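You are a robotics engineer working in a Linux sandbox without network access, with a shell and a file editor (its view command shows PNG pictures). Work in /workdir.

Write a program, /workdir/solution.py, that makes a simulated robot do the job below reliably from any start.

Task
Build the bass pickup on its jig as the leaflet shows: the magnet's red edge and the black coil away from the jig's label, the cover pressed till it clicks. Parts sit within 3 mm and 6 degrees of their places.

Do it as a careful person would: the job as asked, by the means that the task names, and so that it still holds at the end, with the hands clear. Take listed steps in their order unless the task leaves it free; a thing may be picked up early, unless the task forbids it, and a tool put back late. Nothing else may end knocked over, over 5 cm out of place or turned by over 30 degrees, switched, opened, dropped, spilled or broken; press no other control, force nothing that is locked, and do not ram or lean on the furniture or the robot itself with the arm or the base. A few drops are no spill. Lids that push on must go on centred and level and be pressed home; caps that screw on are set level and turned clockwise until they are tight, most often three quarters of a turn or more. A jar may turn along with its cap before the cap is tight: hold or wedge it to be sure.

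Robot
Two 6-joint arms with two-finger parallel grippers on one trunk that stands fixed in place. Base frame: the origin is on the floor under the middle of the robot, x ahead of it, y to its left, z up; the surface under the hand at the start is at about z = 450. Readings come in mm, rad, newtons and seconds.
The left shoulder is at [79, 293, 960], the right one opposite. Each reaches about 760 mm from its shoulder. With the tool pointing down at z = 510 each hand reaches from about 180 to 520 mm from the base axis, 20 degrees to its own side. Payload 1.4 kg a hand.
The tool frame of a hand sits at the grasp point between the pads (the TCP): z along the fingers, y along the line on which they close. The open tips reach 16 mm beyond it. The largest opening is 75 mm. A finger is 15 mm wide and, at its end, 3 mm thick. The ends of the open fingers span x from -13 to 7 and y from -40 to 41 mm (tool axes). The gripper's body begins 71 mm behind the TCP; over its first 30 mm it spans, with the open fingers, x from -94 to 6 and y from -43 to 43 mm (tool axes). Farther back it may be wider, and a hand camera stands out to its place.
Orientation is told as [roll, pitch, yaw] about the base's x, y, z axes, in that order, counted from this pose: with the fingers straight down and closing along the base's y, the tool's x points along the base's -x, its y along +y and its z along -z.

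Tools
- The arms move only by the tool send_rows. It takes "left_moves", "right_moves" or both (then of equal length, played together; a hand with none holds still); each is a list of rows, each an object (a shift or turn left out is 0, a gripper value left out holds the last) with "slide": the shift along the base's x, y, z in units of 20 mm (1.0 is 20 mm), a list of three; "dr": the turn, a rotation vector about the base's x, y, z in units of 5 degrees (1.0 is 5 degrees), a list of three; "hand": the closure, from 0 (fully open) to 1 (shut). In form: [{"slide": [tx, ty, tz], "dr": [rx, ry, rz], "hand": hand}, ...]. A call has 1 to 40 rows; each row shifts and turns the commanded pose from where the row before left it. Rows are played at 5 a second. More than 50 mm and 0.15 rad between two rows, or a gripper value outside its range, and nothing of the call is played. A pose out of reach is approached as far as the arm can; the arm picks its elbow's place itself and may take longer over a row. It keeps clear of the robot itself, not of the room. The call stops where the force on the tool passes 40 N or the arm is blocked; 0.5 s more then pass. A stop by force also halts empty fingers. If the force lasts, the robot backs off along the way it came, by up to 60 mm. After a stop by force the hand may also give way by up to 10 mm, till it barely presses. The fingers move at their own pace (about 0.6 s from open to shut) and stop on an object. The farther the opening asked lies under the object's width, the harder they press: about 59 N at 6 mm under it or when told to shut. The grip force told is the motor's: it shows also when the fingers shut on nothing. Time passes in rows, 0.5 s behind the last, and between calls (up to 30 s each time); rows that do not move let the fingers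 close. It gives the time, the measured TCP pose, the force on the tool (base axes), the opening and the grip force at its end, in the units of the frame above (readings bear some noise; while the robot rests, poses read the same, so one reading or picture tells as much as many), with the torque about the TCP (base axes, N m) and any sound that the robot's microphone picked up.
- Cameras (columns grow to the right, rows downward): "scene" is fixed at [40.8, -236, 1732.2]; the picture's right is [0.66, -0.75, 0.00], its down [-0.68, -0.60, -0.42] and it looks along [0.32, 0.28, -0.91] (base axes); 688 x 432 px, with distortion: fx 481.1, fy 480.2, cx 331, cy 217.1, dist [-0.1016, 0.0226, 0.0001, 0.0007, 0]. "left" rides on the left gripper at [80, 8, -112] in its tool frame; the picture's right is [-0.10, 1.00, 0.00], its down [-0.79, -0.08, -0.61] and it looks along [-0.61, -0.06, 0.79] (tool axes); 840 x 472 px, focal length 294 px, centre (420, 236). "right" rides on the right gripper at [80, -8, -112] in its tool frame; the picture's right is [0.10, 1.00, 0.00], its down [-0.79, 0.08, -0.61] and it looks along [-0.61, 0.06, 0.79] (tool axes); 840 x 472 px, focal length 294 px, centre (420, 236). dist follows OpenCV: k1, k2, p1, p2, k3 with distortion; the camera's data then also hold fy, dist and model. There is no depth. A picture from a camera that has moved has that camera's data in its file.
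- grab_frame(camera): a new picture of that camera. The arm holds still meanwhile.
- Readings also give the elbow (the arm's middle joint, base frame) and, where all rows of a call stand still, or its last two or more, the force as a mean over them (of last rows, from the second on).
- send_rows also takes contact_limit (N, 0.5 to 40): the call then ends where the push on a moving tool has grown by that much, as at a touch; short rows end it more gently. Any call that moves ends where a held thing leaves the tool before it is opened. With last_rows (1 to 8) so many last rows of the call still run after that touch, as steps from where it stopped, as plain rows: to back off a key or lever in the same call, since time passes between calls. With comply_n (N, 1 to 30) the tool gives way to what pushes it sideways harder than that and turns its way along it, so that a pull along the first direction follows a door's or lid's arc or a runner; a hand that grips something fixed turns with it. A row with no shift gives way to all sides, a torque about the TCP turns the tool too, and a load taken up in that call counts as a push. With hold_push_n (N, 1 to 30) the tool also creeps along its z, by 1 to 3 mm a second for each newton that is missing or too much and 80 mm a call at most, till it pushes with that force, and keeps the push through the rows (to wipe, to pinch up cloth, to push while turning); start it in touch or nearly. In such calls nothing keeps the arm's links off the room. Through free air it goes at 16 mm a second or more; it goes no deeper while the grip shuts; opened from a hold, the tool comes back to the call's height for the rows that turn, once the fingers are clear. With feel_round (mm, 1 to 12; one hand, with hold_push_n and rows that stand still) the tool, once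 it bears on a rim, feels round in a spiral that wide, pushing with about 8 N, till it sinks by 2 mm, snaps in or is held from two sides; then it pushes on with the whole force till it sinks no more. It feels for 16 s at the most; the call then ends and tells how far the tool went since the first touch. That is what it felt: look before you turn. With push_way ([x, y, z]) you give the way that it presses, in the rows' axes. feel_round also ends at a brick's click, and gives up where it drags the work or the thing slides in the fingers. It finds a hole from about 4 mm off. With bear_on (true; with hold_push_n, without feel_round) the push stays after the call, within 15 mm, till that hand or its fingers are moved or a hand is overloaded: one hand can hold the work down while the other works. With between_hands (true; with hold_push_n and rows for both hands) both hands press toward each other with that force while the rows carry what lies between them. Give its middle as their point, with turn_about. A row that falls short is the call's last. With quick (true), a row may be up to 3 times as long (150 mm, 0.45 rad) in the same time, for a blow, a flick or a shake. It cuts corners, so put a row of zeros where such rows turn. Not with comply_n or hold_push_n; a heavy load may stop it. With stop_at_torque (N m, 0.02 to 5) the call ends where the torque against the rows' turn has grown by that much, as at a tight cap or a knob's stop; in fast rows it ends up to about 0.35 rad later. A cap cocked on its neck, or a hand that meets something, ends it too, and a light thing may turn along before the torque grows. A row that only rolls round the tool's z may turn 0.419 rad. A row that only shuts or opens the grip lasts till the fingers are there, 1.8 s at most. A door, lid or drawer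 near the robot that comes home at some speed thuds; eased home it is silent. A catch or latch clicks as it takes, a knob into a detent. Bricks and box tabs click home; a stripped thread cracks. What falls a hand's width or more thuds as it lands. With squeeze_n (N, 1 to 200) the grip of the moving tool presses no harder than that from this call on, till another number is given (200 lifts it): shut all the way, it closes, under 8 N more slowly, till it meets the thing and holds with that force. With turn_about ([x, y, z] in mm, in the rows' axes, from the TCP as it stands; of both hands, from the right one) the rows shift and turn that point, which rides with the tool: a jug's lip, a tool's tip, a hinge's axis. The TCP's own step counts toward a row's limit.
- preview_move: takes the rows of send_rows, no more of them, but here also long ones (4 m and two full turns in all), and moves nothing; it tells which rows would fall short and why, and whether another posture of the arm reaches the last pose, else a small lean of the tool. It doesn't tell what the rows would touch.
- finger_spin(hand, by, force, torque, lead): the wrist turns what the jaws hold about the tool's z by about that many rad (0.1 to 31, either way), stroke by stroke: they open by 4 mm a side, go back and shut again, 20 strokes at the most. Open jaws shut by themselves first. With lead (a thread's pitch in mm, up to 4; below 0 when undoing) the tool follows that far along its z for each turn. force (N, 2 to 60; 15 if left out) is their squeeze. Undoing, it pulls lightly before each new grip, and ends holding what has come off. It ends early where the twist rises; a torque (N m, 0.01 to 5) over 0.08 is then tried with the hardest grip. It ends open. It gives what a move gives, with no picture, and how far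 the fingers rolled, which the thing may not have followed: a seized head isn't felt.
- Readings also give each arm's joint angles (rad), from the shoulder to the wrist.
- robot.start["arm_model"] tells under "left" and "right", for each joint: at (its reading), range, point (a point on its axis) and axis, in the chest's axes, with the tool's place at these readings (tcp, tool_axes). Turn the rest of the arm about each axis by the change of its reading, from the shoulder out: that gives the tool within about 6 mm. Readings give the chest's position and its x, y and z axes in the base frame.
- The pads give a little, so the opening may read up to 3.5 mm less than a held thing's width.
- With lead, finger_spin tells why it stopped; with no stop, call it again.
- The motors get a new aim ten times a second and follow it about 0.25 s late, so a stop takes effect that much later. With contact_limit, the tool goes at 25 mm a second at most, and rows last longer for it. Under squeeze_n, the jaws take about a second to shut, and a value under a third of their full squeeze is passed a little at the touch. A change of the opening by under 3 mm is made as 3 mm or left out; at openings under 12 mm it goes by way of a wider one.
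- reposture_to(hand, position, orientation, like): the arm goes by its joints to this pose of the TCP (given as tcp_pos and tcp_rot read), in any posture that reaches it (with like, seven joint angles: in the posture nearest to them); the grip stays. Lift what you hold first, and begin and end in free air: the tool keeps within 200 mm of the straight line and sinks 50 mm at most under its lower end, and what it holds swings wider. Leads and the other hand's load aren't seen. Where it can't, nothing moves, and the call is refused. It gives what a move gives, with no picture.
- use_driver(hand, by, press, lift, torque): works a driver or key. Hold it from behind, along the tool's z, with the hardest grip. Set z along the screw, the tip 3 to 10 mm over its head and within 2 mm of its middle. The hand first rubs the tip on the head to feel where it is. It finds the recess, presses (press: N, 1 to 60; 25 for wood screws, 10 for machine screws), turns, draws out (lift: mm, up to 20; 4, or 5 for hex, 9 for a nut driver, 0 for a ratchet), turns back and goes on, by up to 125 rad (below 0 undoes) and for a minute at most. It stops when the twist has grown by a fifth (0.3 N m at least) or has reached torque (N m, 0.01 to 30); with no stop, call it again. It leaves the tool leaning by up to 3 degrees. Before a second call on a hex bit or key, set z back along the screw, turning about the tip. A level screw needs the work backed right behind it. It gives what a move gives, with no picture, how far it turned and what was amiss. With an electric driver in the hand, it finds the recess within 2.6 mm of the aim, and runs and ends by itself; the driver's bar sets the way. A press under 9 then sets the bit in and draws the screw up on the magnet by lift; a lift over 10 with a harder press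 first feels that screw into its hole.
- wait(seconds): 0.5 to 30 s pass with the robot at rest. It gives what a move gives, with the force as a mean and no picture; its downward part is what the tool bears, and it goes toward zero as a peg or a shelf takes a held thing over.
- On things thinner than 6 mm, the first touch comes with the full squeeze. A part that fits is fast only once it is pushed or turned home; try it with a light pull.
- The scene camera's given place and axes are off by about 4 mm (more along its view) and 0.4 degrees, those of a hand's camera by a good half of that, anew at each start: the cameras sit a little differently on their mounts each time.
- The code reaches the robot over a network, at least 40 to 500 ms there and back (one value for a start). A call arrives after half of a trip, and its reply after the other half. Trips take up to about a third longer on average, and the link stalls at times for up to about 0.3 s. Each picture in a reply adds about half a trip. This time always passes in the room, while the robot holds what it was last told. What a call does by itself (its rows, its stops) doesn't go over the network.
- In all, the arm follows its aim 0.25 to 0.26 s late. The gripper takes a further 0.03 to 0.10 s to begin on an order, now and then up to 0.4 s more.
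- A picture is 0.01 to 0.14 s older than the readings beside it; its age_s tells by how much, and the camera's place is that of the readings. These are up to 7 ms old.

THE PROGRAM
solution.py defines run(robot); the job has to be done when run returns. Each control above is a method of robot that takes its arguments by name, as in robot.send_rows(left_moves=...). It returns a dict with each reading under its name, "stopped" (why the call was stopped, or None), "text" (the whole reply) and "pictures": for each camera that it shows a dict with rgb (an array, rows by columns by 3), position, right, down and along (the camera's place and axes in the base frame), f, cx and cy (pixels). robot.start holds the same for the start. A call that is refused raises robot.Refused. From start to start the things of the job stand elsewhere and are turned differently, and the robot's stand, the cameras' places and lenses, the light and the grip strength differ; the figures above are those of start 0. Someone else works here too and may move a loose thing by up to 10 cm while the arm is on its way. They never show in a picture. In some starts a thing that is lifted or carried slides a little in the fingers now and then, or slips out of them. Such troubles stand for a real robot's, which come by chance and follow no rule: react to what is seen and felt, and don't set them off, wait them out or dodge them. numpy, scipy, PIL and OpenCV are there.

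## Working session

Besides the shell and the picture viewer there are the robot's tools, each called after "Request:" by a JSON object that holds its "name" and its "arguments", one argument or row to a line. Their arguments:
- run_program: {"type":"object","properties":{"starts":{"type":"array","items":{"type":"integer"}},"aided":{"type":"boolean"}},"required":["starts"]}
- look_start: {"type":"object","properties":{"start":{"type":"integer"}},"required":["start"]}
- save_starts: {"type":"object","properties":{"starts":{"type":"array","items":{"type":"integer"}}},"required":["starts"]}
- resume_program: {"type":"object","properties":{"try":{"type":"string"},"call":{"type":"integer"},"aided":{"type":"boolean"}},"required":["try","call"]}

Start 0 reads:
time_s: 0.0
left_tcp_pos: [351.2, 188.3, 962.2]
left_tcp_rot: [0.011, -0.018, -0.009]
left_wrist_force: [-0.1, -0.5, 0.6]
left_wrist_torque: [0.0, -0.03, 0.01]
left_opening: 75.0
left_grasp_force: 0.1
left_joint angles: [0.33, 0.3, 0.0, 1.546, 1.281, 1.587, 0.321]
left_elbow: [153.1, 268.0, 1211.9]
right_tcp_pos: [275.2, -439.2, 959.3]
right_tcp_rot: [-0.011, 0.024, -0.017]
right_wrist_force: [0.1, -1.3, 0.2]
right_wrist_torque: [0.01, -0.02, -0.01]
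right_opening: 75.0
right_grasp_force: 0.0
right_joint angles: [-0.483, 0.105, 0.0, 1.801, 1.251, 1.59, -0.468]
right_elbow: [101.8, -322.2, 1223.1]
chest position: [0.1, 0.1, 960.1]
chest axes: [[1.0, -0.0004, 0.0], [0.0004, 1.0, 0.0], [0.0, 0.0, 1.0]]
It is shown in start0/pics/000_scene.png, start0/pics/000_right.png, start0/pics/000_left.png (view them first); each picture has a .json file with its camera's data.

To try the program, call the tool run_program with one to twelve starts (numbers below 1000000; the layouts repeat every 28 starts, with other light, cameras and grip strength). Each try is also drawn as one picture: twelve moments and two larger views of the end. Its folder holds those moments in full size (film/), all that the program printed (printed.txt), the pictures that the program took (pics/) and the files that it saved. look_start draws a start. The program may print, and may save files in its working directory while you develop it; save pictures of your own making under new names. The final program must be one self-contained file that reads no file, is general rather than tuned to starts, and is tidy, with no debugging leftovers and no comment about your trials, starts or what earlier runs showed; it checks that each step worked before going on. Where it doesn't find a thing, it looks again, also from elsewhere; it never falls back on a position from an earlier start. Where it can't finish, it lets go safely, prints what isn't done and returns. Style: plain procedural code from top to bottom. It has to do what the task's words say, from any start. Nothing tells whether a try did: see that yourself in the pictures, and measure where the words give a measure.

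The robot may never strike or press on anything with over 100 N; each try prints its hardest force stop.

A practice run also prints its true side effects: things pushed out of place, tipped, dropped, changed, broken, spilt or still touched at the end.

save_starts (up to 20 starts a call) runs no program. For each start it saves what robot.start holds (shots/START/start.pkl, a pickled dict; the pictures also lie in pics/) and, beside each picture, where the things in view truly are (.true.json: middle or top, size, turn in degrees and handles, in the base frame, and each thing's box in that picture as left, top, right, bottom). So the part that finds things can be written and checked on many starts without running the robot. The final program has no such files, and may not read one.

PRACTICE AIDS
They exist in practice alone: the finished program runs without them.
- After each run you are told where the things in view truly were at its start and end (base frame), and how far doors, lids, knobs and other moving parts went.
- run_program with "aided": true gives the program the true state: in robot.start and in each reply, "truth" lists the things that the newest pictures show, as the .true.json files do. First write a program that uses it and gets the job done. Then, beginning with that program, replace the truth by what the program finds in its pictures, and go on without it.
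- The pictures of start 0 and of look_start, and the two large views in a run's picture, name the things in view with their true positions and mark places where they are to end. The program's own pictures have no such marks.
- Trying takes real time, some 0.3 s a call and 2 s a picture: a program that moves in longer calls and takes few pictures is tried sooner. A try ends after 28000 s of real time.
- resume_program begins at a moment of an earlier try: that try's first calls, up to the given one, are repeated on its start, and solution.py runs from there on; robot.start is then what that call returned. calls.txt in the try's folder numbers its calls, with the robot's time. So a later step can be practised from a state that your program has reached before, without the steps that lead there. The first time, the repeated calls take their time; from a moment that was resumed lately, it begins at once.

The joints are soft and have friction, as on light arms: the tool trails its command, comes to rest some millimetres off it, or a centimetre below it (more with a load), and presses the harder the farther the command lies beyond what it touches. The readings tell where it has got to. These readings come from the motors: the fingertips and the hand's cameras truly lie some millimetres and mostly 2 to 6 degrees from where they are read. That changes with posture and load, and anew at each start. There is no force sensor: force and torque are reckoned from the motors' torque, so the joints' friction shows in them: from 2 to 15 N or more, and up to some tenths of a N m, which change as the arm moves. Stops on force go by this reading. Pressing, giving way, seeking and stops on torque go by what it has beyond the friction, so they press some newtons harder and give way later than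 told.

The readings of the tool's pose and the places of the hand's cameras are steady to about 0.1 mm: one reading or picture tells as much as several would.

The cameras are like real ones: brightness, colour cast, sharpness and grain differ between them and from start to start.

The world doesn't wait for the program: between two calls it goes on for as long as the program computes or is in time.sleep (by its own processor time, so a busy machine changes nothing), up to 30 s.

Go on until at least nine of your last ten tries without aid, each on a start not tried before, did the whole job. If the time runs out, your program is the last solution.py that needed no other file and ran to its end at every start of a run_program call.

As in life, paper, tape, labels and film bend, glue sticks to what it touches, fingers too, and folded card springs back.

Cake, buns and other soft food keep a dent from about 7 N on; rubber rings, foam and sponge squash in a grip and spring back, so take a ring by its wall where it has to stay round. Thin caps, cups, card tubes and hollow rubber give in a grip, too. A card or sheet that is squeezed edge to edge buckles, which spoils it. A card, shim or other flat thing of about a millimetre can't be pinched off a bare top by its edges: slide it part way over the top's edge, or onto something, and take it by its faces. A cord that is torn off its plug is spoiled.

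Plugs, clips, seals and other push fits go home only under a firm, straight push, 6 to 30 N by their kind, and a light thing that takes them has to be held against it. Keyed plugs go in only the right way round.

```bash
cd /workdir; ls -laR . | head -100; cat start0/pics/*.json; nproc; python3 -c "import cv2, numpy, scipy; print(cv2.__version__, numpy.__version__, scipy.__version__)"
```

```text
.:
total 16
drwxr-xr-x  4 agent agent 4096 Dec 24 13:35 .
drwxr-xr-x 22 root  root  4096 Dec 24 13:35 ..
drwxr-xr-x  2 agent agent 4096 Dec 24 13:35 pics
drwxr-xr-x  3 agent agent 4096 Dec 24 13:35 start0

./pics:
total 8
drwxr-xr-x 2 agent agent 4096 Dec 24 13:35 .
drwxr-xr-x 4 agent agent 4096 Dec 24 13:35 ..

./start0:
total 12
drwxr-xr-x 3 agent agent 4096 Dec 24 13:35 .
drwxr-xr-x 4 agent agent 4096 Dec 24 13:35 ..
drwxr-xr-x 2 agent agent 4096 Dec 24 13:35 pics

./start0/pics:
total 1516
drwxr-xr-x 2 agent agent   4096 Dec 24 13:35 .
drwxr-xr-x 3 agent agent   4096 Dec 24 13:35 ..
-rw-r--r-- 1 agent agent    196 Jan  1  1970 000_left.json
-rw-r--r-- 1 agent agent 540617 Jan  1  1970 000_left.png
-rw-r--r-- 1 agent agent    198 Jan  1  1970 000_right.json
-rw-r--r-- 1 agent agent 561904 Jan  1  1970 000_right.png
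-rw-r--r-- 1 agent agent    274 Jan  1  1970 000_scene.json
-rw-r--r-- 1 agent agent 423595 Jan  1  1970 000_scene.png
{"position": [269.4, 194.8, 1072.7], "right": [0.1059, 0.9943, 0.0125], "down": [0.7762, -0.0904, 0.624], "along": [0.6216, -0.0564, -0.7813], "f": 293.5, "cx": 420.0, "cy": 236.0, "age_s": 0.094}{"position": [198.9, -444.9, 1073.1], "right": [-0.0817, 0.9966, -0.0074], "down": [0.8035, 0.0703, 0.5911], "along": [0.5896, 0.0424, -0.8065], "f": 293.5, "cx": 420.0, "cy": 236.0, "age_s": 0.097}{"position": [40.8, -236.0, 1732.2], "right": [0.6582, -0.7529, 0.0], "down": [-0.6831, -0.5971, -0.4206], "along": [0.3166, 0.2768, -0.9073], "f": 481.1, "cx": 331.0, "cy": 217.1, "fy": 480.2, "dist": [-0.1016, 0.0226, 0.0001, 0.0007, 0], "model": "radial", "age_s": 0.102}2
4.12.0 2.3.5 1.16.1
```

View /workdir/start0/pics/000_scene.png

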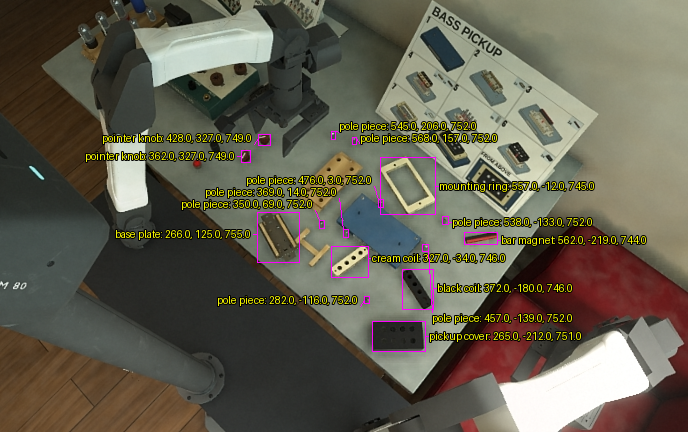

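View /workdir/start0/pics/000_right.png

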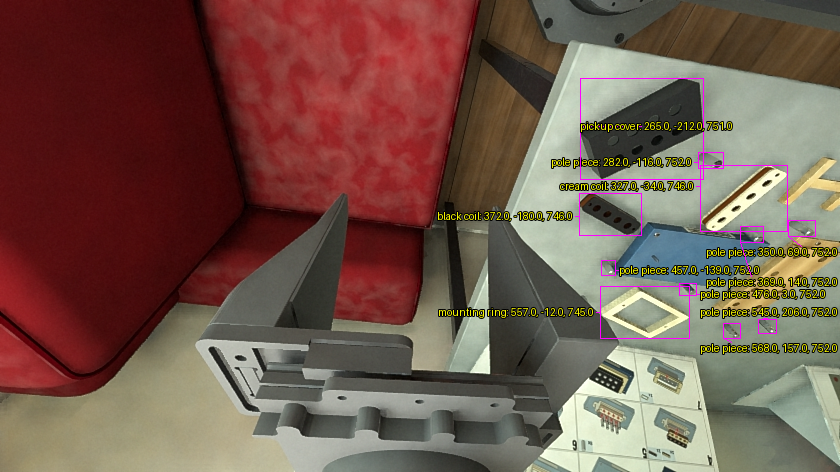

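View /workdir/start0/pics/000_left.png

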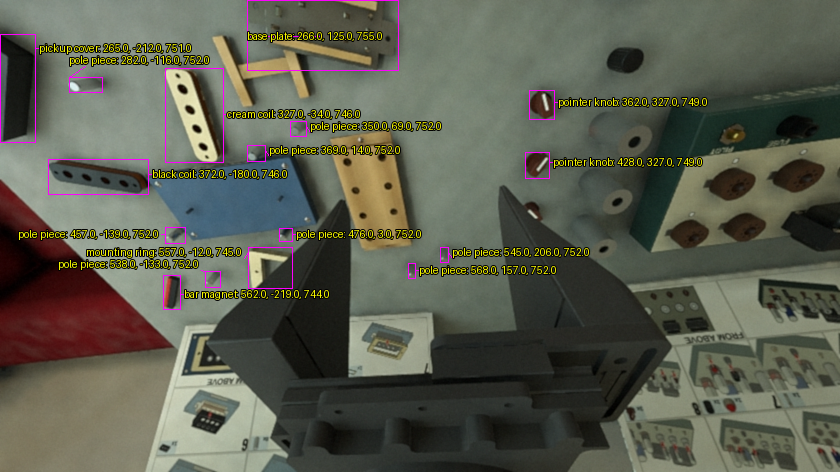

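Request:
{"name": "save_starts", "arguments": {
  "starts": [0,1,2,3,4,5,6,7,8,9,10,11,12,13,14,15,16,17,18,19]
}}

```text
shots/0: start.pkl, pics/000_scene.true.json, pics/000_right.true.json, pics/000_left.true.json
shots/1: start.pkl, pics/000_scene.true.json, pics/000_right.true.json, pics/000_left.true.json
shots/2: start.pkl, pics/000_scene.true.json, pics/000_right.true.json, pics/000_left.true.json
shots/3: start.pkl, pics/000_scene.true.json, pics/000_right.true.json, pics/000_left.true.json
shots/4: start.pkl, pics/000_scene.true.json, pics/000_right.true.json, pics/000_left.true.json
shots/5: start.pkl, pics/000_scene.true.json, pics/000_right.true.json, pics/000_left.true.json
shots/6: start.pkl, pics/000_scene.true.json, pics/000_right.true.json, pics/000_left.true.json
shots/7: start.pkl, pics/000_scene.true.json, pics/000_right.true.json, pics/000_left.true.json
shots/8: start.pkl, pics/000_scene.true.json, pics/000_right.true.json, pics/000_left.true.json
shots/9: start.pkl, pics/000_scene.true.json, pics/000_right.true.json, pics/000_left.true.json
shots/10: start.pkl, pics/000_scene.true.json, pics/000_right.true.json, pics/000_left.true.json
shots/11: start.pkl, pics/000_scene.true.json, pics/000_right.true.json, pics/000_left.true.json
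shots/12: start.pkl, pics/000_scene.true.json, pics/000_right.true.json, pics/000_left.true.json
shots/13: start.pkl, pics/000_scene.true.json, pics/000_right.true.json, pics/000_left.true.json
shots/14: start.pkl, pics/000_scene.true.json, pics/000_right.true.json, pics/000_left.true.json
shots/15: start.pkl, pics/000_scene.true.json, pics/000_right.true.json, pics/000_left.true.json
shots/16: start.pkl, pics/000_scene.true.json, pics/000_right.true.json, pics/000_left.true.json
shots/17: start.pkl, pics/000_scene.true.json, pics/000_right.true.json, pics/000_left.true.json
shots/18: start.pkl, pics/000_scene.true.json, pics/000_right.true.json, pics/000_left.true.json
shots/19: start.pkl, pics/000_scene.true.json, pics/000_right.true.json, pics/000_left.true.json
```

```bash
cd /workdir; ls -la shots/0 shots/0/pics; cat shots/0/pics/000_scene.true.json; python3 -c "
import pickle
s=pickle.load(open('shots/0/start.pkl','rb'))
for k,v in s.items():
    if k!='pictures': print(k,':',v)
for k,v in s['pictures'].items(): print(k,{a:(b if a!='rgb' else b.shape) for a,b in v.items()})
"
```

```text
shots/0:
total 3212
drwxr-xr-x  3 agent agent    4096 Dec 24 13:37 .
drwxr-xr-x 22 agent agent    4096 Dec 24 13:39 ..
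drwxr-xr-x  2 agent agent    4096 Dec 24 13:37 pics
-rw-r--r--  1 agent agent 3275294 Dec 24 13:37 start.pkl

shots/0/pics:
total 1528
drwxr-xr-x 2 agent agent   4096 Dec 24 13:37 .
drwxr-xr-x 3 agent agent   4096 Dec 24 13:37 ..
-rw-r--r-- 1 agent agent    196 Jan  1  1970 000_left.json
-rw-r--r-- 1 agent agent 536041 Jan  1  1970 000_left.png
-rw-r--r-- 1 agent agent   2729 Jan  1  1970 000_left.true.json
-rw-r--r-- 1 agent agent    198 Jan  1  1970 000_right.json
-rw-r--r-- 1 agent agent 574692 Jan  1  1970 000_right.png
-rw-r--r-- 1 agent agent   2596 Jan  1  1970 000_right.true.json
-rw-r--r-- 1 agent agent    274 Jan  1  1970 000_scene.json
-rw-r--r-- 1 agent agent 416013 Jan  1  1970 000_scene.png
-rw-r--r-- 1 agent agent   2742 Jan  1  1970 000_scene.true.json
{"time_s": 0.0, "things": [{"name": "base plate", "centre": [266.0, 125.0, 755.0], "size": [128.0, 56.0, 19.0], "yaw": 70.0, "tilt": 5, "foot_top_z": [739.0, 770.0], "box": [257, 212, 299, 262]}, {"name": "bar magnet", "centre": [562.0, -219.0, 744.0], "size": [72.0, 13.0, 8.0], "yaw": 142.0, "tilt": 0, "foot_top_z": [740.0, 748.0], "box": [464, 232, 497, 244]}, {"name": "black coil", "centre": [372.0, -180.0, 746.0], "size": [90.0, 23.0, 12.0], "yaw": 70.0, "tilt": 0, "foot_top_z": [740.0, 752.0], "box": [402, 269, 433, 309]}, {"name": "cream coil", "centre": [327.0, -34.0, 746.0], "size": [90.0, 23.0, 12.0], "yaw": -12.0, "tilt": 0, "foot_top_z": [740.0, 752.0], "box": [331, 246, 368, 277]}, {"name": "pole piece", "centre": [282.0, -116.0, 752.0], "size": [10.0, 10.0, 25.0], "yaw": -86.0, "tilt": 0, "foot_top_z": [740.0, 765.0], "box": [364, 296, 369, 303]}, {"name": "pole piece", "centre": [457.0, -139.0, 752.0], "size": [10.0, 10.0, 25.0], "yaw": 16.0, "tilt": 0, "foot_top_z": [740.0, 765.0], "box": [422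, 244, 428, 251]}, {"name": "pole piece", "centre": [350.0, 69.0, 752.0], "size": [10.0, 10.0, 25.0], "yaw": -130.0, "tilt": 0, "foot_top_z": [740.0, 765.0], "box": [319, 220, 324, 228]}, {"name": "pole piece", "centre": [545.0, 206.0, 752.0], "size": [10.0, 10.0, 25.0], "yaw": -77.0, "tilt": 0, "foot_top_z": [740.0, 765.0], "box": [331, 131, 335, 139]}, {"name": "pole piece", "centre": [538.0, -133.0, 752.0], "size": [10.0, 10.0, 25.0], "yaw": -82.0, "tilt": 0, "foot_top_z": [740.0, 765.0], "box": [442, 216, 448, 224]}, {"name": "pole piece", "centre": [568.0, 157.0, 752.0], "size": [10.0, 10.0, 25.0], "yaw": 148.0, "tilt": 0, "foot_top_z": [740.0, 765.0], "box": [352, 137, 356, 144]}, {"name": "pole piece", "centre": [369.0, 14.0, 752.0], "size": [10.0, 10.0, 25.0], "yaw": 178.0, "tilt": 0, "foot_top_z": [740.0, 765.0], "box": [343, 229, 348, 237]}, {"name": "pole piece", "centre": [476.0, 3.0, 752.0], "size": [10.0, 10.0, 25.0], "yaw": -59.0, "tilt": 0, "foot_top_z": [740.0, 765.0], "box": [378, 199, 383, 207]}, {"name": "mounting ring", "centre": [557.0, -12.0, 745.0], "size": [132.0, 74.0, 11.0], "yaw": 68.0, "tilt": 0, "foot_top_z": [740.0, 751.0], "box": [380, 157, 435, 214]}, {"name": "pickup cover", "centre": [265.0, -212.0, 751.0], "size": [100.0, 56.0, 23.0], "yaw": -48.0, "tilt": 0, "foot_top_z": [740.0, 763.0], "box": [372, 321, 425, 351]}, {"name": "pointer knob", "centre": [362.0, 327.0, 749.0], "size": [22.0, 28.0, 19.0], "yaw": -70.0, "tilt": 0, "foot_top_z": [740.0, 759.0], "box": [241, 150, 250, 162]}, {"name": "pointer knob", "centre": [428.0, 327.0, 749.0], "size": [22.0, 28.0, 19.0], "yaw": -125.0, "tilt": 0, "foot_top_z": [740.0, 759.0], "box": [258, 134, 270, 145]}]}stopped : None
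text : time_s: 0.0
left_tcp_pos: [351.2, 188.3, 962.2]
left_tcp_rot: [0.011, -0.018, -0.009]
left_wrist_force: [-0.1, -0.5, 0.6]
left_wrist_torque: [0.0, -0.03, 0.01]
left_opening: 75.0
left_grasp_force: 0.1
left_joint angles: [0.33, 0.3, 0.0, 1.546, 1.281, 1.587, 0.321]
left_elbow: [153.1, 268.0, 1211.9]
right_tcp_pos: [275.2, -439.2, 959.3]
right_tcp_rot: [-0.011, 0.024, -0.017]
right_wrist_force: [0.1, -1.3, 0.2]
right_wrist_torque: [0.01, -0.02, -0.01]
right_opening: 75.0
right_grasp_force: 0.0
right_joint angles: [-0.483, 0.105, 0.0, 1.801, 1.251, 1.59, -0.468]
right_elbow: [101.8, -322.2, 1223.1]
chest position: [0.1, 0.1, 960.1]
chest axes: [[1.0, -0.0004, 0.0], [0.0004, 1.0, 0.0], [0.0, 0.0, 1.0]]
time_s : 0.0
left_tcp_pos : [351.2, 188.3, 962.2]
left_tcp_rot : [0.011, -0.018, -0.009]
left_wrist_force : [-0.1, -0.5, 0.6]
left_wrist_torque : [0.0, -0.03, 0.01]
left_opening : 75.0
left_grasp_force : 0.1
left_joint angles : [0.33, 0.3, 0.0, 1.546, 1.281, 1.587, 0.321]
left_elbow : [153.1, 268.0, 1211.9]
right_tcp_pos : [275.2, -439.2, 959.3]
right_tcp_rot : [-0.011, 0.024, -0.017]
right_wrist_force : [0.1, -1.3, 0.2]
right_wrist_torque : [0.01, -0.02, -0.01]
right_opening : 75.0
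right_grasp_force : 0.0
right_joint angles : [-0.483, 0.105, 0.0, 1.801, 1.251, 1.59, -0.468]
right_elbow : [101.8, -322.2, 1223.1]
chest position : [0.1, 0.1, 960.1]
chest axes : [[1.0, -0.0004, 0.0], [0.0004, 1.0, 0.0], [0.0, 0.0, 1.0]]
arm_model : {'left': {'at': [0.33004, 0.3002, 0.0, 1.54689, 1.28142, 1.58685, 0.32132], 'range': [[-2.58309, 3.01942], [-1.53589, 2.05949], [0.0, 0.0], [0.03491, 3.05433], [-1.53589, 1.53589], [0.03491, 3.10669], [-2.05949, 2.05949]], 'point': [[60.0, 300.0, -40.9], [78.9, 293.5, 0.0], [78.9, 293.5, 0.0], [152.8, 268.2, 252.2], [391.2, 186.5, 243.1], [429.5, 173.4, 169.6], [392.8, 186.6, 133.8]], 'axis': [[0.0, 0.0, -1.0], [0.3241, 0.946, 0.0], [0.0, 0.0, 0.0], [0.3241, 0.946, 0.0], [0.3241, 0.946, 0.0], [0.9459, -0.3241, 0.0131], [-0.0176, -0.0109, 0.9998]], 'slides': [False, False, False, False, False, False, False], 'tcp': [351.1, 188.4, 2.1], 'tool_axes': [[-0.9998, 0.0088, -0.0175], [0.0086, 0.9999, 0.0111], [0.0176, 0.0109, -0.9998]]}, 'right': {'at': [-0.48363, 0.10524, 0.0, 1.80135, 1.25227, 1.59052, -0.46722], 'range': [[-2.58309, 3.01942], [-1.53589, 2.05949], [0.0, 0.0], [0.03491, 3.05433], [-1.53589, 1.53589], [0.03491, 3.10669], [-2.05949, 2.05949]], 'point': [[60.0, -300.0, -40.9], [77.7, -309.3, 0.0], [77.7, -309.3, 0.0], [102.3, -322.2, 262.5], [324.6, -438.9, 238.4], [358.4, -456.7, 163.8], [322.6, -438.7, 129.2]], 'axis': [[0.0, 0.0, 1.0], [0.465, 0.8853, 0.0], [0.0, 0.0, 0.0], [0.465, 0.8853, 0.0], [0.465, 0.8853, 0.0], [-0.8852, 0.4649, 0.0173], [-0.0245, -0.0095, -0.9997]], 'slides': [False, False, False, False, False, False, False], 'tcp': [275.4, -439.2, -0.7], 'tool_axes': [[-0.9996, 0.0164, 0.0243], [0.0161, 0.9998, -0.0099], [-0.0245, -0.0095, -0.9997]]}}
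scene {'position': array([  40.8, -236. , 1732.2]), 'right': array([ 0.6582, -0.7529,  0.    ]), 'down': array([-0.6831, -0.5971, -0.4206]), 'along': array([ 0.3166,  0.2768, -0.9073]), 'f': 481.1, 'cx': 331.0, 'cy': 217.1, 'fy': 480.2, 'dist': array([-1.016e-01,  2.260e-02,  1.000e-04,  7.000e-04,  0.000e+00]), 'model': 'radial', 'age_s': 0.102, 'rgb': (432, 688, 3)}
right {'position': array([ 198.9, -444.9, 1073.1]), 'right': array([-0.0817,  0.9966, -0.0074]), 'down': array([0.8035, 0.0703, 0.5911]), 'along': array([ 0.5896,  0.0424, -0.8065]), 'f': 293.5, 'cx': 420.0, 'cy': 236.0, 'age_s': 0.097, 'rgb': (472, 840, 3)}
left {'position': array([ 269.4,  194.8, 1072.7]), 'right': array([0.1059, 0.9943, 0.0125]), 'down': array([ 0.7762, -0.0904,  0.624 ]), 'along': array([ 0.6216, -0.0564, -0.7813]), 'f': 293.5, 'cx': 420.0, 'cy': 236.0, 'age_s': 0.094, 'rgb': (472, 840, 3)}
```

Request:
{"name": "save_starts", "arguments": {
  "starts": [20,21,22,23,24,25,26,27]
}}

```text
shots/20: start.pkl, pics/000_scene.true.json, pics/000_right.true.json, pics/000_left.true.json
shots/21: start.pkl, pics/000_scene.true.json, pics/000_right.true.json, pics/000_left.true.json
shots/22: start.pkl, pics/000_scene.true.json, pics/000_right.true.json, pics/000_left.true.json
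shots/23: start.pkl, pics/000_scene.true.json, pics/000_right.true.json, pics/000_left.true.json
shots/24: start.pkl, pics/000_scene.true.json, pics/000_right.true.json, pics/000_left.true.json
shots/25: start.pkl, pics/000_scene.true.json, pics/000_right.true.json, pics/000_left.true.json
shots/26: start.pkl, pics/000_scene.true.json, pics/000_right.true.json, pics/000_left.true.json
shots/27: start.pkl, pics/000_scene.true.json, pics/000_right.true.json, pics/000_left.true.json
```

```bash
cd /workdir; mkdir -p tmp; python3 -c "
import pickle,cv2,numpy as np
s=pickle.load(open('shots/0/start.pkl','rb'))
im=s['pictures']['scene']['rgb'][:,:,::-1]
cv2.imwrite('tmp/a.png',cv2.resize(im[0:380,230:620],None,fx=4,fy=4,interpolation=cv2.INTER_CUBIC))
ims=[]
for i in range(28):
    s=pickle.load(open(f'shots/{i}/start.pkl','rb'))
    im=s['pictures']['scene']['rgb'][:,:,::-1].copy()
    cv2.putText(im,str(i),(10,30),0,1,(0,255,255),2)
    ims.append(im)
for k in range(0,28,9):
    g=ims[k:k+9]
    while len(g)<9: g.append(ims[0]*0)
    cv2.imwrite(f'tmp/m{k}.png',np.vstack([np.hstack(g[j:j+3]) for j in (0,3,6)]))
"
```

```text
(no output)
```

View /workdir/tmp/a.png

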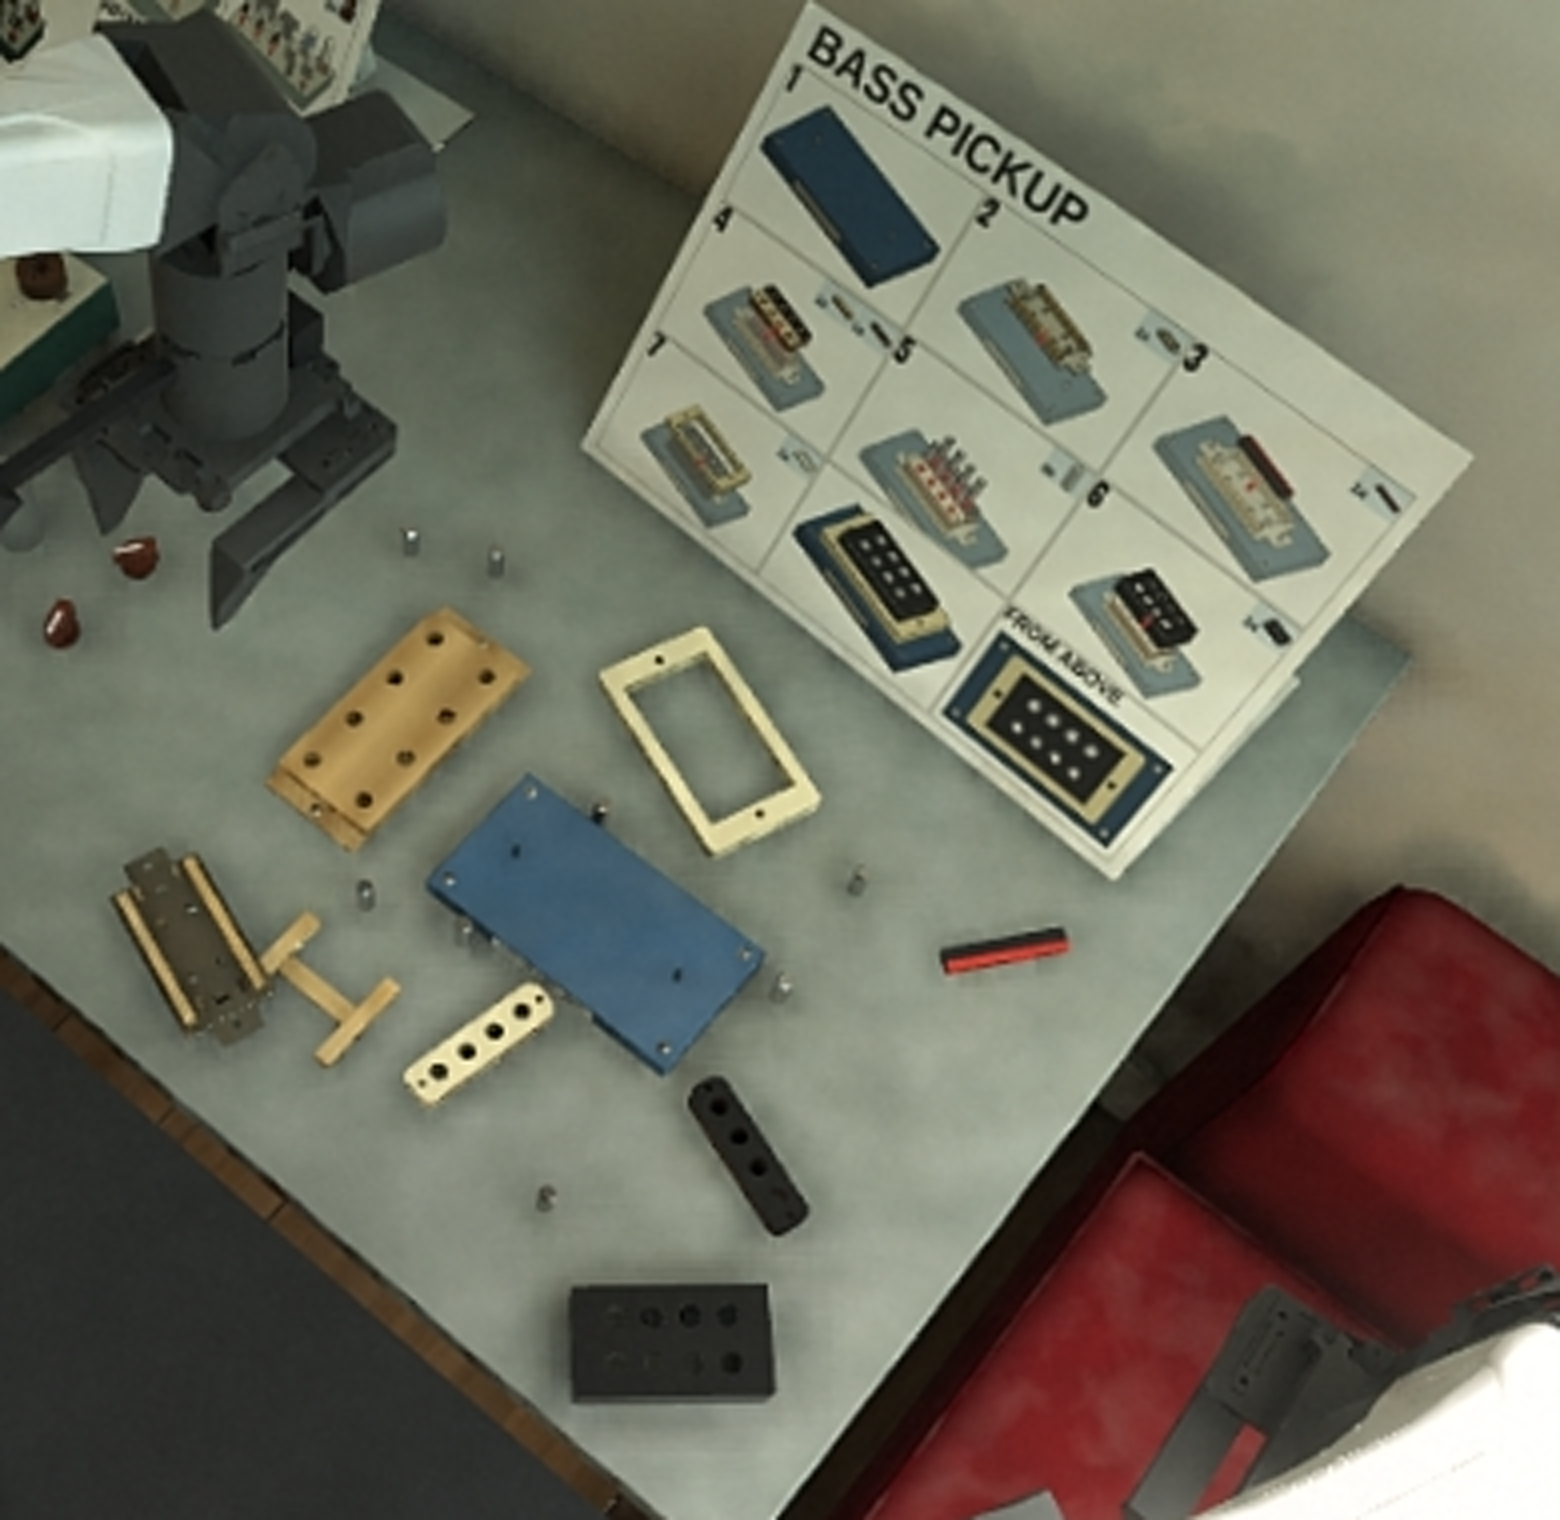

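View /workdir/tmp/m0.png

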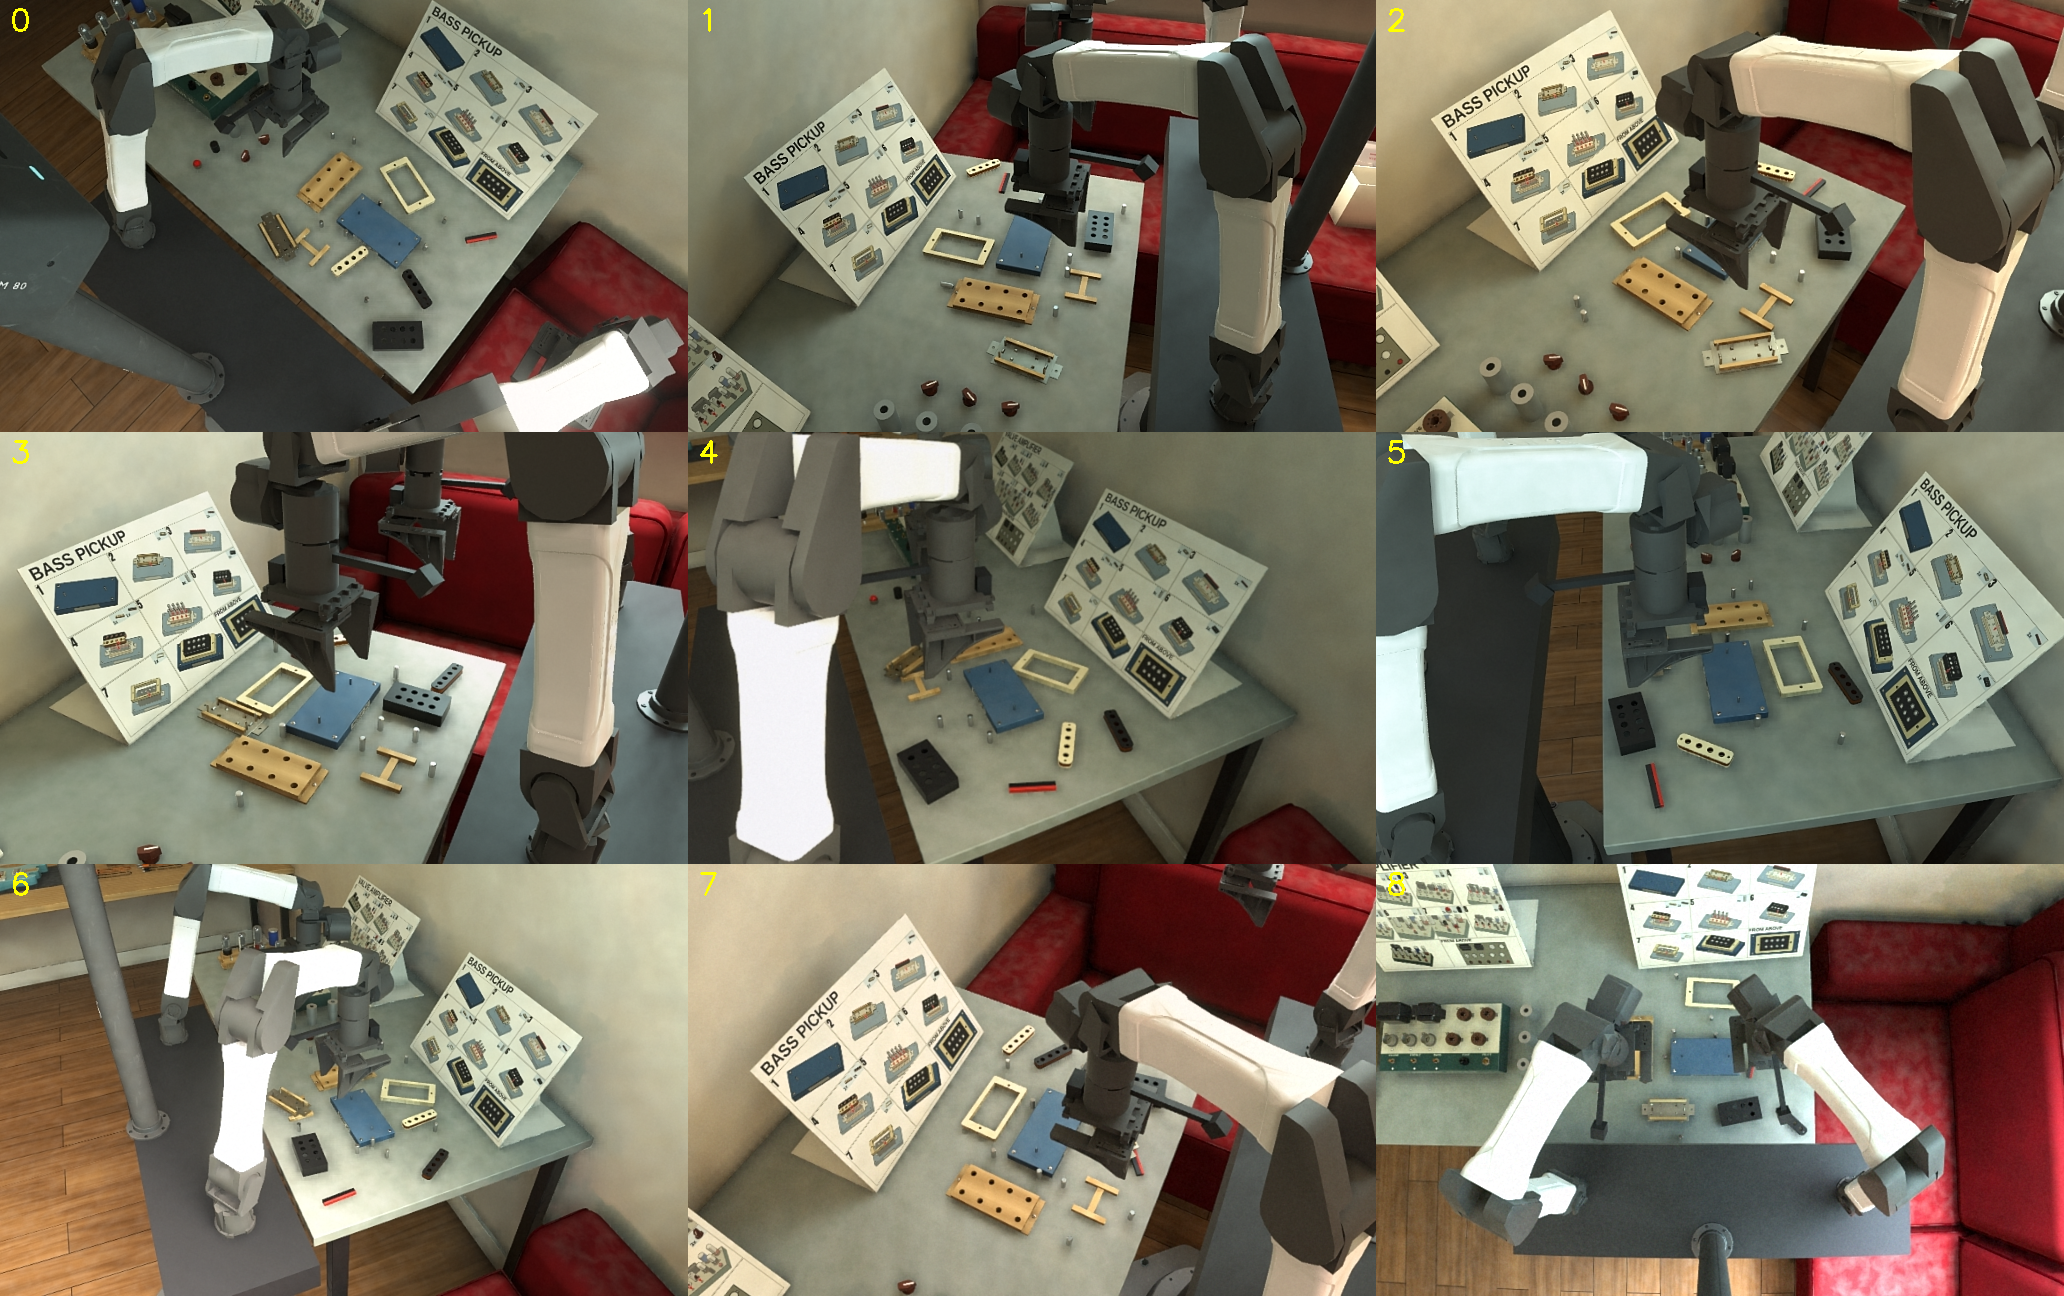

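```bash
cd /workdir; python3 -c "
import json,pickle,glob
for i in range(28):
    s=pickle.load(open(f'shots/{i}/start.pkl','rb'))
    T={}
    for c in ('scene','left','right'):
        for t in json.load(open(f'shots/{i}/pics/000_{c}.true.json'))['things']:
            T[(t['name'],tuple(t['centre']))]=t
    print(i,'L',s['left_tcp_pos'],'R',s['right_tcp_pos'],'cam',s['pictures']['scene']['position'],s['pictures']['scene']['f'],s['pictures']['scene']['rgb'].shape,s['pictures']['left']['f'],s['pictures']['left']['rgb'].shape,s['chest position'], s['arm_model']['left']['point'][0])
    if i<12: print('   ',' | '.join(f\"{t['name'].split()[0] if 'coil' in t['name'] else t['name'].split()[-1]} {int(t['centre'][0])},{int(t['centre'][1])},{int(t['centre'][2])}\"+(f\" y{int(t['yaw'])} t{t['tilt']}\" if t['name']!='pole piece' else f\" t{t['tilt']}\") for k,t in sorted(T.items()) if 'knob' not in t['name']))
"
```

```text
0 L [351.2, 188.3, 962.2] R [275.2, -439.2, 959.3] cam [  40.8 -236.  1732.2] 481.1 (432, 688, 3) 293.5 (472, 840, 3) [0.1, 0.1, 960.1] [60.0, 300.0, -40.9]
    magnet 562,-219,744 y142 t0 | plate 266,125,755 y70 t5 | black 372,-180,746 y70 t0 | cream 327,-34,746 y-12 t0 | ring 557,-12,745 y68 t0 | cover 265,-212,751 y-48 t0 | piece 282,-116,752 t0 | piece 350,69,752 t0 | piece 369,14,752 t0 | piece 457,-139,752 t0 | piece 476,3,752 t0 | piece 538,-133,752 t0 | piece 545,206,752 t0 | piece 568,157,752 t0
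1 L [313.6, 111.5, 962.8] R [337.9, -206.5, 962.3] cam [ 268.1  651.7 1454.7] 481.6 (432, 688, 3) 293.5 (472, 840, 3) [-0.0, 0.2, 959.9] [60.0, 300.0, -40.9]
    magnet 524,-215,744 y-86 t0 | plate 364,235,749 y171 t0 | black 357,-118,746 y-69 t0 | cream 589,-257,746 y-133 t0 | ring 556,17,745 y-2 t0 | cover 283,-98,751 y-86 t0 | piece 239,-178,752 t0 | piece 328,36,752 t0 | piece 330,-1,752 t0 | piece 332,133,752 t0 | piece 424,-154,752 t0 | piece 540,-64,752 t0 | piece 545,117,745 t90 | piece 585,-75,752 t0
2 L [320.4, 234.7, 961.5] R [298.5, -395.7, 996.2] cam [ 123.9  622.8 1473.4] 548.7 (432, 688, 3) 293.5 (472, 840, 3) [-0.1, -0.0, 960.1] [60.0, 300.0, -40.9]
    magnet 414,-133,744 y-96 t0 | plate 325,243,749 y46 t0 | black 574,-46,746 y130 t0 | cream 505,-129,746 y14 t0 | ring 616,116,745 y77 t0 | cover 327,-43,751 y121 t0 | piece 326,74,752 t0 | piece 385,67,752 t0 | piece 404,3,752 t0 | piece 499,-35,752 t0 | piece 524,155,752 t0 | piece 528,62,752 t0 | piece 562,343,752 t0 | piece 591,330,752 t0
3 L [327.2, 225.7, 962.6] R [317.5, -108.6, 962.7] cam [ 117.   685.3 1301.4] 539.5 (432, 688, 3) 293.5 (472, 840, 3) [0.1, -0.2, 960.2] [60.0, 300.0, -40.9]
    magnet 535,-39,744 y-16 t0 | plate 564,159,749 y176 t0 | black 283,-98,746 y79 t0 | cream 509,-130,746 y43 t0 | ring 536,64,745 y-95 t0 | cover 305,1,751 y0 t0 | piece 235,137,752 t0 | piece 280,78,752 t0 | piece 339,77,752 t0 | piece 345,132,752 t0 | piece 368,-66,752 t0 | piece 446,305,752 t0 | piece 467,159,752 t0 | piece 606,-44,752 t0
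4 L [335.1, 214.9, 962.0] R [267.6, -27.2, 963.6] cam [ 170.2 -568.3 1368.9] 499.4 (432, 688, 3) 293.5 (472, 840, 3) [-0.0, -0.1, 959.9] [60.0, 300.0, -40.9]
    magnet 384,-147,744 y159 t0 | plate 295,233,754 y34 t5 | black 568,-103,746 y-102 t0 | cream 473,-94,746 y-123 t0 | ring 537,90,745 y127 t0 | cover 246,-57,751 y-78 t0 | piece 297,37,752 t0 | piece 345,18,752 t0 | piece 350,151,752 t0 | piece 361,-32,752 t0 | piece 410,346,752 t0 | piece 459,344,752 t0 | piece 467,298,752 t0 | piece 598,295,752 t0
5 L [260.7, 464.9, 958.4] R [313.6, -109.6, 962.9] cam [ 347.3 -578.4 1430.3] 523.8 (432, 688, 3) 293.5 (472, 840, 3) [-0.1, 0.0, 959.9] [60.0, 300.0, -40.9]
    magnet 324,-171,744 y-83 t0 | plate 343,105,757 y-90 t0 | black 666,-18,746 y101 t0 | cream 406,-121,746 y147 t0 | cap 383,450,753 y-90 t0 | ring 584,36,745 y-88 t0 | cover 296,-57,751 y-81 t0 | lens 323,450,750 y-90 t0 | piece 392,213,752 t0 | piece 409,249,752 t0 | piece 481,116,752 t0 | piece 497,-82,752 t0 | piece 516,244,752 t0 | piece 557,266,752 t0 | piece 620,-135,752 t0 | piece 633,129,752 t0
6 L [339.7, 204.9, 962.5] R [308.2, -123.0, 962.8] cam [  -4.2 -892.9 1634.5] 548.7 (432, 688, 3) 293.5 (472, 840, 3) [0.1, -0.0, 959.9] [60.0, 300.0, -40.9]
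    magnet 282,-234,744 y-177 t0 | plate 280,78,757 y-63 t0 | black 508,-232,746 y-149 t0 | cream 546,-95,746 y-175 t0 | ring 570,3,745 y147 t0 | cover 266,-105,751 y-95 t0 | piece 273,-18,752 t0 | piece 368,-132,752 t0 | piece 406,258,752 t0 | piece 409,-126,752 t0 | piece 422,-170,752 t0 | piece 563,-139,752 t0 | piece 594,200,752 t0 | piece 626,119,752 t0
7 L [311.7, 112.7, 964.5] R [262.2, -462.9, 1012.5] cam [ 282.7  504.  1565.7] 511.8 (432, 688, 3) 293.5 (472, 840, 3) [-0.1, 0.0, 960.1] [60.0, 300.0, -40.9]
    magnet 312,-5,744 y127 t0 | plate 367,-36,755 y-41 t5 | black 545,-158,746 y-120 t0 | cream 630,-163,746 y-102 t0 | ring 590,15,745 y-90 t0 | cover 356,-154,751 y10 t0 | piece 278,107,752 t0 | piece 353,195,752 t0 | piece 404,104,752 t0 | piece 450,108,752 t0 | piece 475,-146,752 t0 | piece 528,-23,752 t0 | piece 541,108,752 t0 | piece 617,-89,752 t0
8 L [291.5, 168.7, 1003.7] R [318.6, -105.9, 961.8] cam [ 210.6   13.5 1765.1] 415.7 (432, 688, 3) 293.5 (472, 840, 3) [0.1, -0.2, 960.0] [60.0, 300.0, -40.9]
    magnet 356,-100,744 y167 t0 | plate 243,105,757 y-90 t0 | black 216,-196,746 y-133 t0 | cream 441,-155,746 y167 t0 | ring 535,-3,745 y87 t0 | cover 239,-68,751 y101 t0 | piece 288,275,752 t0 | piece 372,114,752 t0 | piece 428,-10,752 t0 | piece 436,93,752 t0 | piece 470,0,752 t0 | piece 490,-98,752 t0 | piece 578,88,752 t0
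9 L [310.5, 117.1, 990.4] R [252.2, -471.5, 980.2] cam [ 264.4 -606.1 1662.5] 548.7 (432, 688, 3) 293.5 (472, 840, 3) [0.1, 0.1, 959.9] [60.0, 300.0, -40.9]
    magnet 371,-53,744 y-108 t0 | plate 352,79,757 y-45 t0 | black 563,-220,746 y-123 t0 | cream 464,-272,746 y28 t0 | ring 597,23,745 y122 t0 | cover 309,-225,751 y100 t0 | piece 293,-67,752 t0 | piece 381,194,752 t0 | piece 390,-185,752 t0 | piece 442,-156,752 t0 | piece 453,258,752 t0 | piece 482,-137,752 t0 | piece 548,-104,752 t0 | piece 632,-78,752 t0
10 L [315.8, 244.0, 1023.8] R [287.9, -414.7, 958.8] cam [ 336.2  727.7 1412.2] 548.7 (432, 688, 3) 293.5 (472, 840, 3) [-0.1, -0.1, 959.8] [60.0, 300.0, -40.9]
    magnet 386,53,744 y53 t0 | plate 331,112,756 y32 t8 | black 533,-156,746 y49 t0 | cream 369,-52,746 y175 t0 | ring 617,79,745 y57 t0 | cover 349,-137,751 y-155 t0 | piece 261,19,752 t0 | piece 319,289,752 t0 | piece 351,257,752 t0 | piece 420,321,752 t0 | piece 572,-43,752 t0 | piece 604,-65,752 t0 | piece 637,200,752 t0 | piece 672,200,752 t0
11 L [353.7, 244.8, 962.4] R [286.7, -415.3, 960.6] cam [ 264.2  624.2 1491.3] 516.3 (432, 688, 3) 293.5 (472, 840, 3) [0.2, -0.0, 959.9] [60.0, 300.0, -40.9]
    magnet 524,-91,744 y-9 t0 | plate 355,105,755 y10 t9 | black 632,-109,746 y-73 t0 | cream 328,-143,746 y10 t0 | ring 600,48,745 y159 t0 | cover 363,-44,751 y93 t0 | piece 323,235,752 t0 | piece 375,215,752 t0 | piece 419,312,752 t0 | piece 539,323,752 t0 | piece 547,155,752 t0 | piece 637,170,752 t0 | piece 644,225,752 t0 | piece 646,126,752 t0
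12 L [320.2, 237.9, 961.2] R [319.6, -86.0, 963.7] cam [  21.3  807.2 1775.1] 548.7 (432, 688, 3) 293.5 (472, 840, 3) [-0.0, 0.2, 959.9] [60.0, 300.0, -40.9]
13 L [265.4, 54.4, 965.4] R [326.4, -225.2, 961.9] cam [ 297.6  679.  1334.7] 516.0 (432, 688, 3) 293.5 (472, 840, 3) [0.0, -0.0, 960.1] [60.0, 300.0, -40.9]
14 L [305.4, 130.6, 962.6] R [319.3, -89.0, 963.1] cam [ 134.3  816.6 1355.3] 548.7 (432, 688, 3) 293.5 (472, 840, 3) [0.1, 0.1, 960.1] [60.0, 300.0, -40.9]
15 L [301.8, 151.4, 962.7] R [347.5, -186.7, 962.3] cam [ 108.7  -78.  1741.3] 518.6 (432, 688, 3) 293.5 (472, 840, 3) [0.0, -0.0, 960.1] [60.0, 300.0, -40.9]
16 L [275.1, 445.5, 1004.8] R [371.8, -211.6, 962.5] cam [ 289.6 -622.7 1401.1] 521.3 (432, 688, 3) 293.5 (472, 840, 3) [0.0, 0.1, 960.0] [60.0, 300.0, -40.9]
17 L [311.6, 124.3, 962.8] R [298.7, -148.1, 1010.0] cam [ 293.2  747.2 1359.5] 533.0 (432, 688, 3) 293.5 (472, 840, 3) [-0.1, -0.2, 960.0] [60.0, 300.0, -40.9]
18 L [323.7, 94.6, 962.0] R [314.0, -242.7, 961.6] cam [ -80.4 -893.5 1622.6] 548.7 (432, 688, 3) 293.5 (472, 840, 3) [0.0, -0.1, 960.0] [60.0, 300.0, -40.9]
19 L [263.7, 85.9, 1009.2] R [342.0, -198.1, 961.8] cam [ 194.7  558.7 1524.3] 523.6 (432, 688, 3) 293.5 (472, 840, 3) [0.1, -0.1, 959.8] [60.0, 300.0, -40.9]
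20 L [306.0, 130.5, 961.8] R [298.0, -147.1, 962.0] cam [ 216.4 -824.9 1838.5] 548.7 (432, 688, 3) 293.5 (472, 840, 3) [-0.1, -0.1, 960.0] [60.0, 300.0, -40.9]
21 L [309.5, 121.9, 962.9] R [297.1, -148.9, 1025.6] cam [  38.1 -980.9 1504.1] 548.7 (432, 688, 3) 293.5 (472, 840, 3) [0.0, -0.1, 959.9] [60.0, 300.0, -40.9]
22 L [318.1, 119.6, 963.3] R [319.0, -98.2, 962.6] cam [  35.9 -863.9 1746. ] 548.7 (432, 688, 3) 293.5 (472, 840, 3) [0.1, -0.0, 960.1] [60.0, 300.0, -40.9]
23 L [299.0, 152.7, 996.4] R [315.8, -101.7, 963.3] cam [ 333.6 -616.9 1546.1] 548.7 (432, 688, 3) 293.5 (472, 840, 3) [0.1, 0.2, 960.1] [60.0, 300.0, -40.9]
24 L [365.9, 233.1, 962.7] R [292.9, -406.9, 959.2] cam [  61.8  966.8 1610.7] 548.7 (432, 688, 3) 293.5 (472, 840, 3) [-0.1, 0.1, 960.0] [60.0, 300.0, -40.9]
25 L [352.5, 182.2, 962.4] R [320.5, -94.9, 962.9] cam [ 109.9 -752.4 1160.4] 548.7 (432, 688, 3) 293.5 (472, 840, 3) [0.0, 0.1, 960.0] [60.0, 300.0, -40.9]
26 L [279.0, 188.4, 1015.9] R [281.4, -436.4, 996.0] cam [ 134.5 -461.3 1652. ] 541.3 (432, 688, 3) 293.5 (472, 840, 3) [-0.0, 0.2, 959.9] [60.0, 300.0, -40.9]
27 L [335.4, 209.2, 962.1] R [267.2, -61.5, 1007.8] cam [  46.7  876.3 1693.3] 548.7 (432, 688, 3) 293.5 (472, 840, 3) [0.0, 0.1, 960.0] [60.0, 300.0, -40.9]
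```

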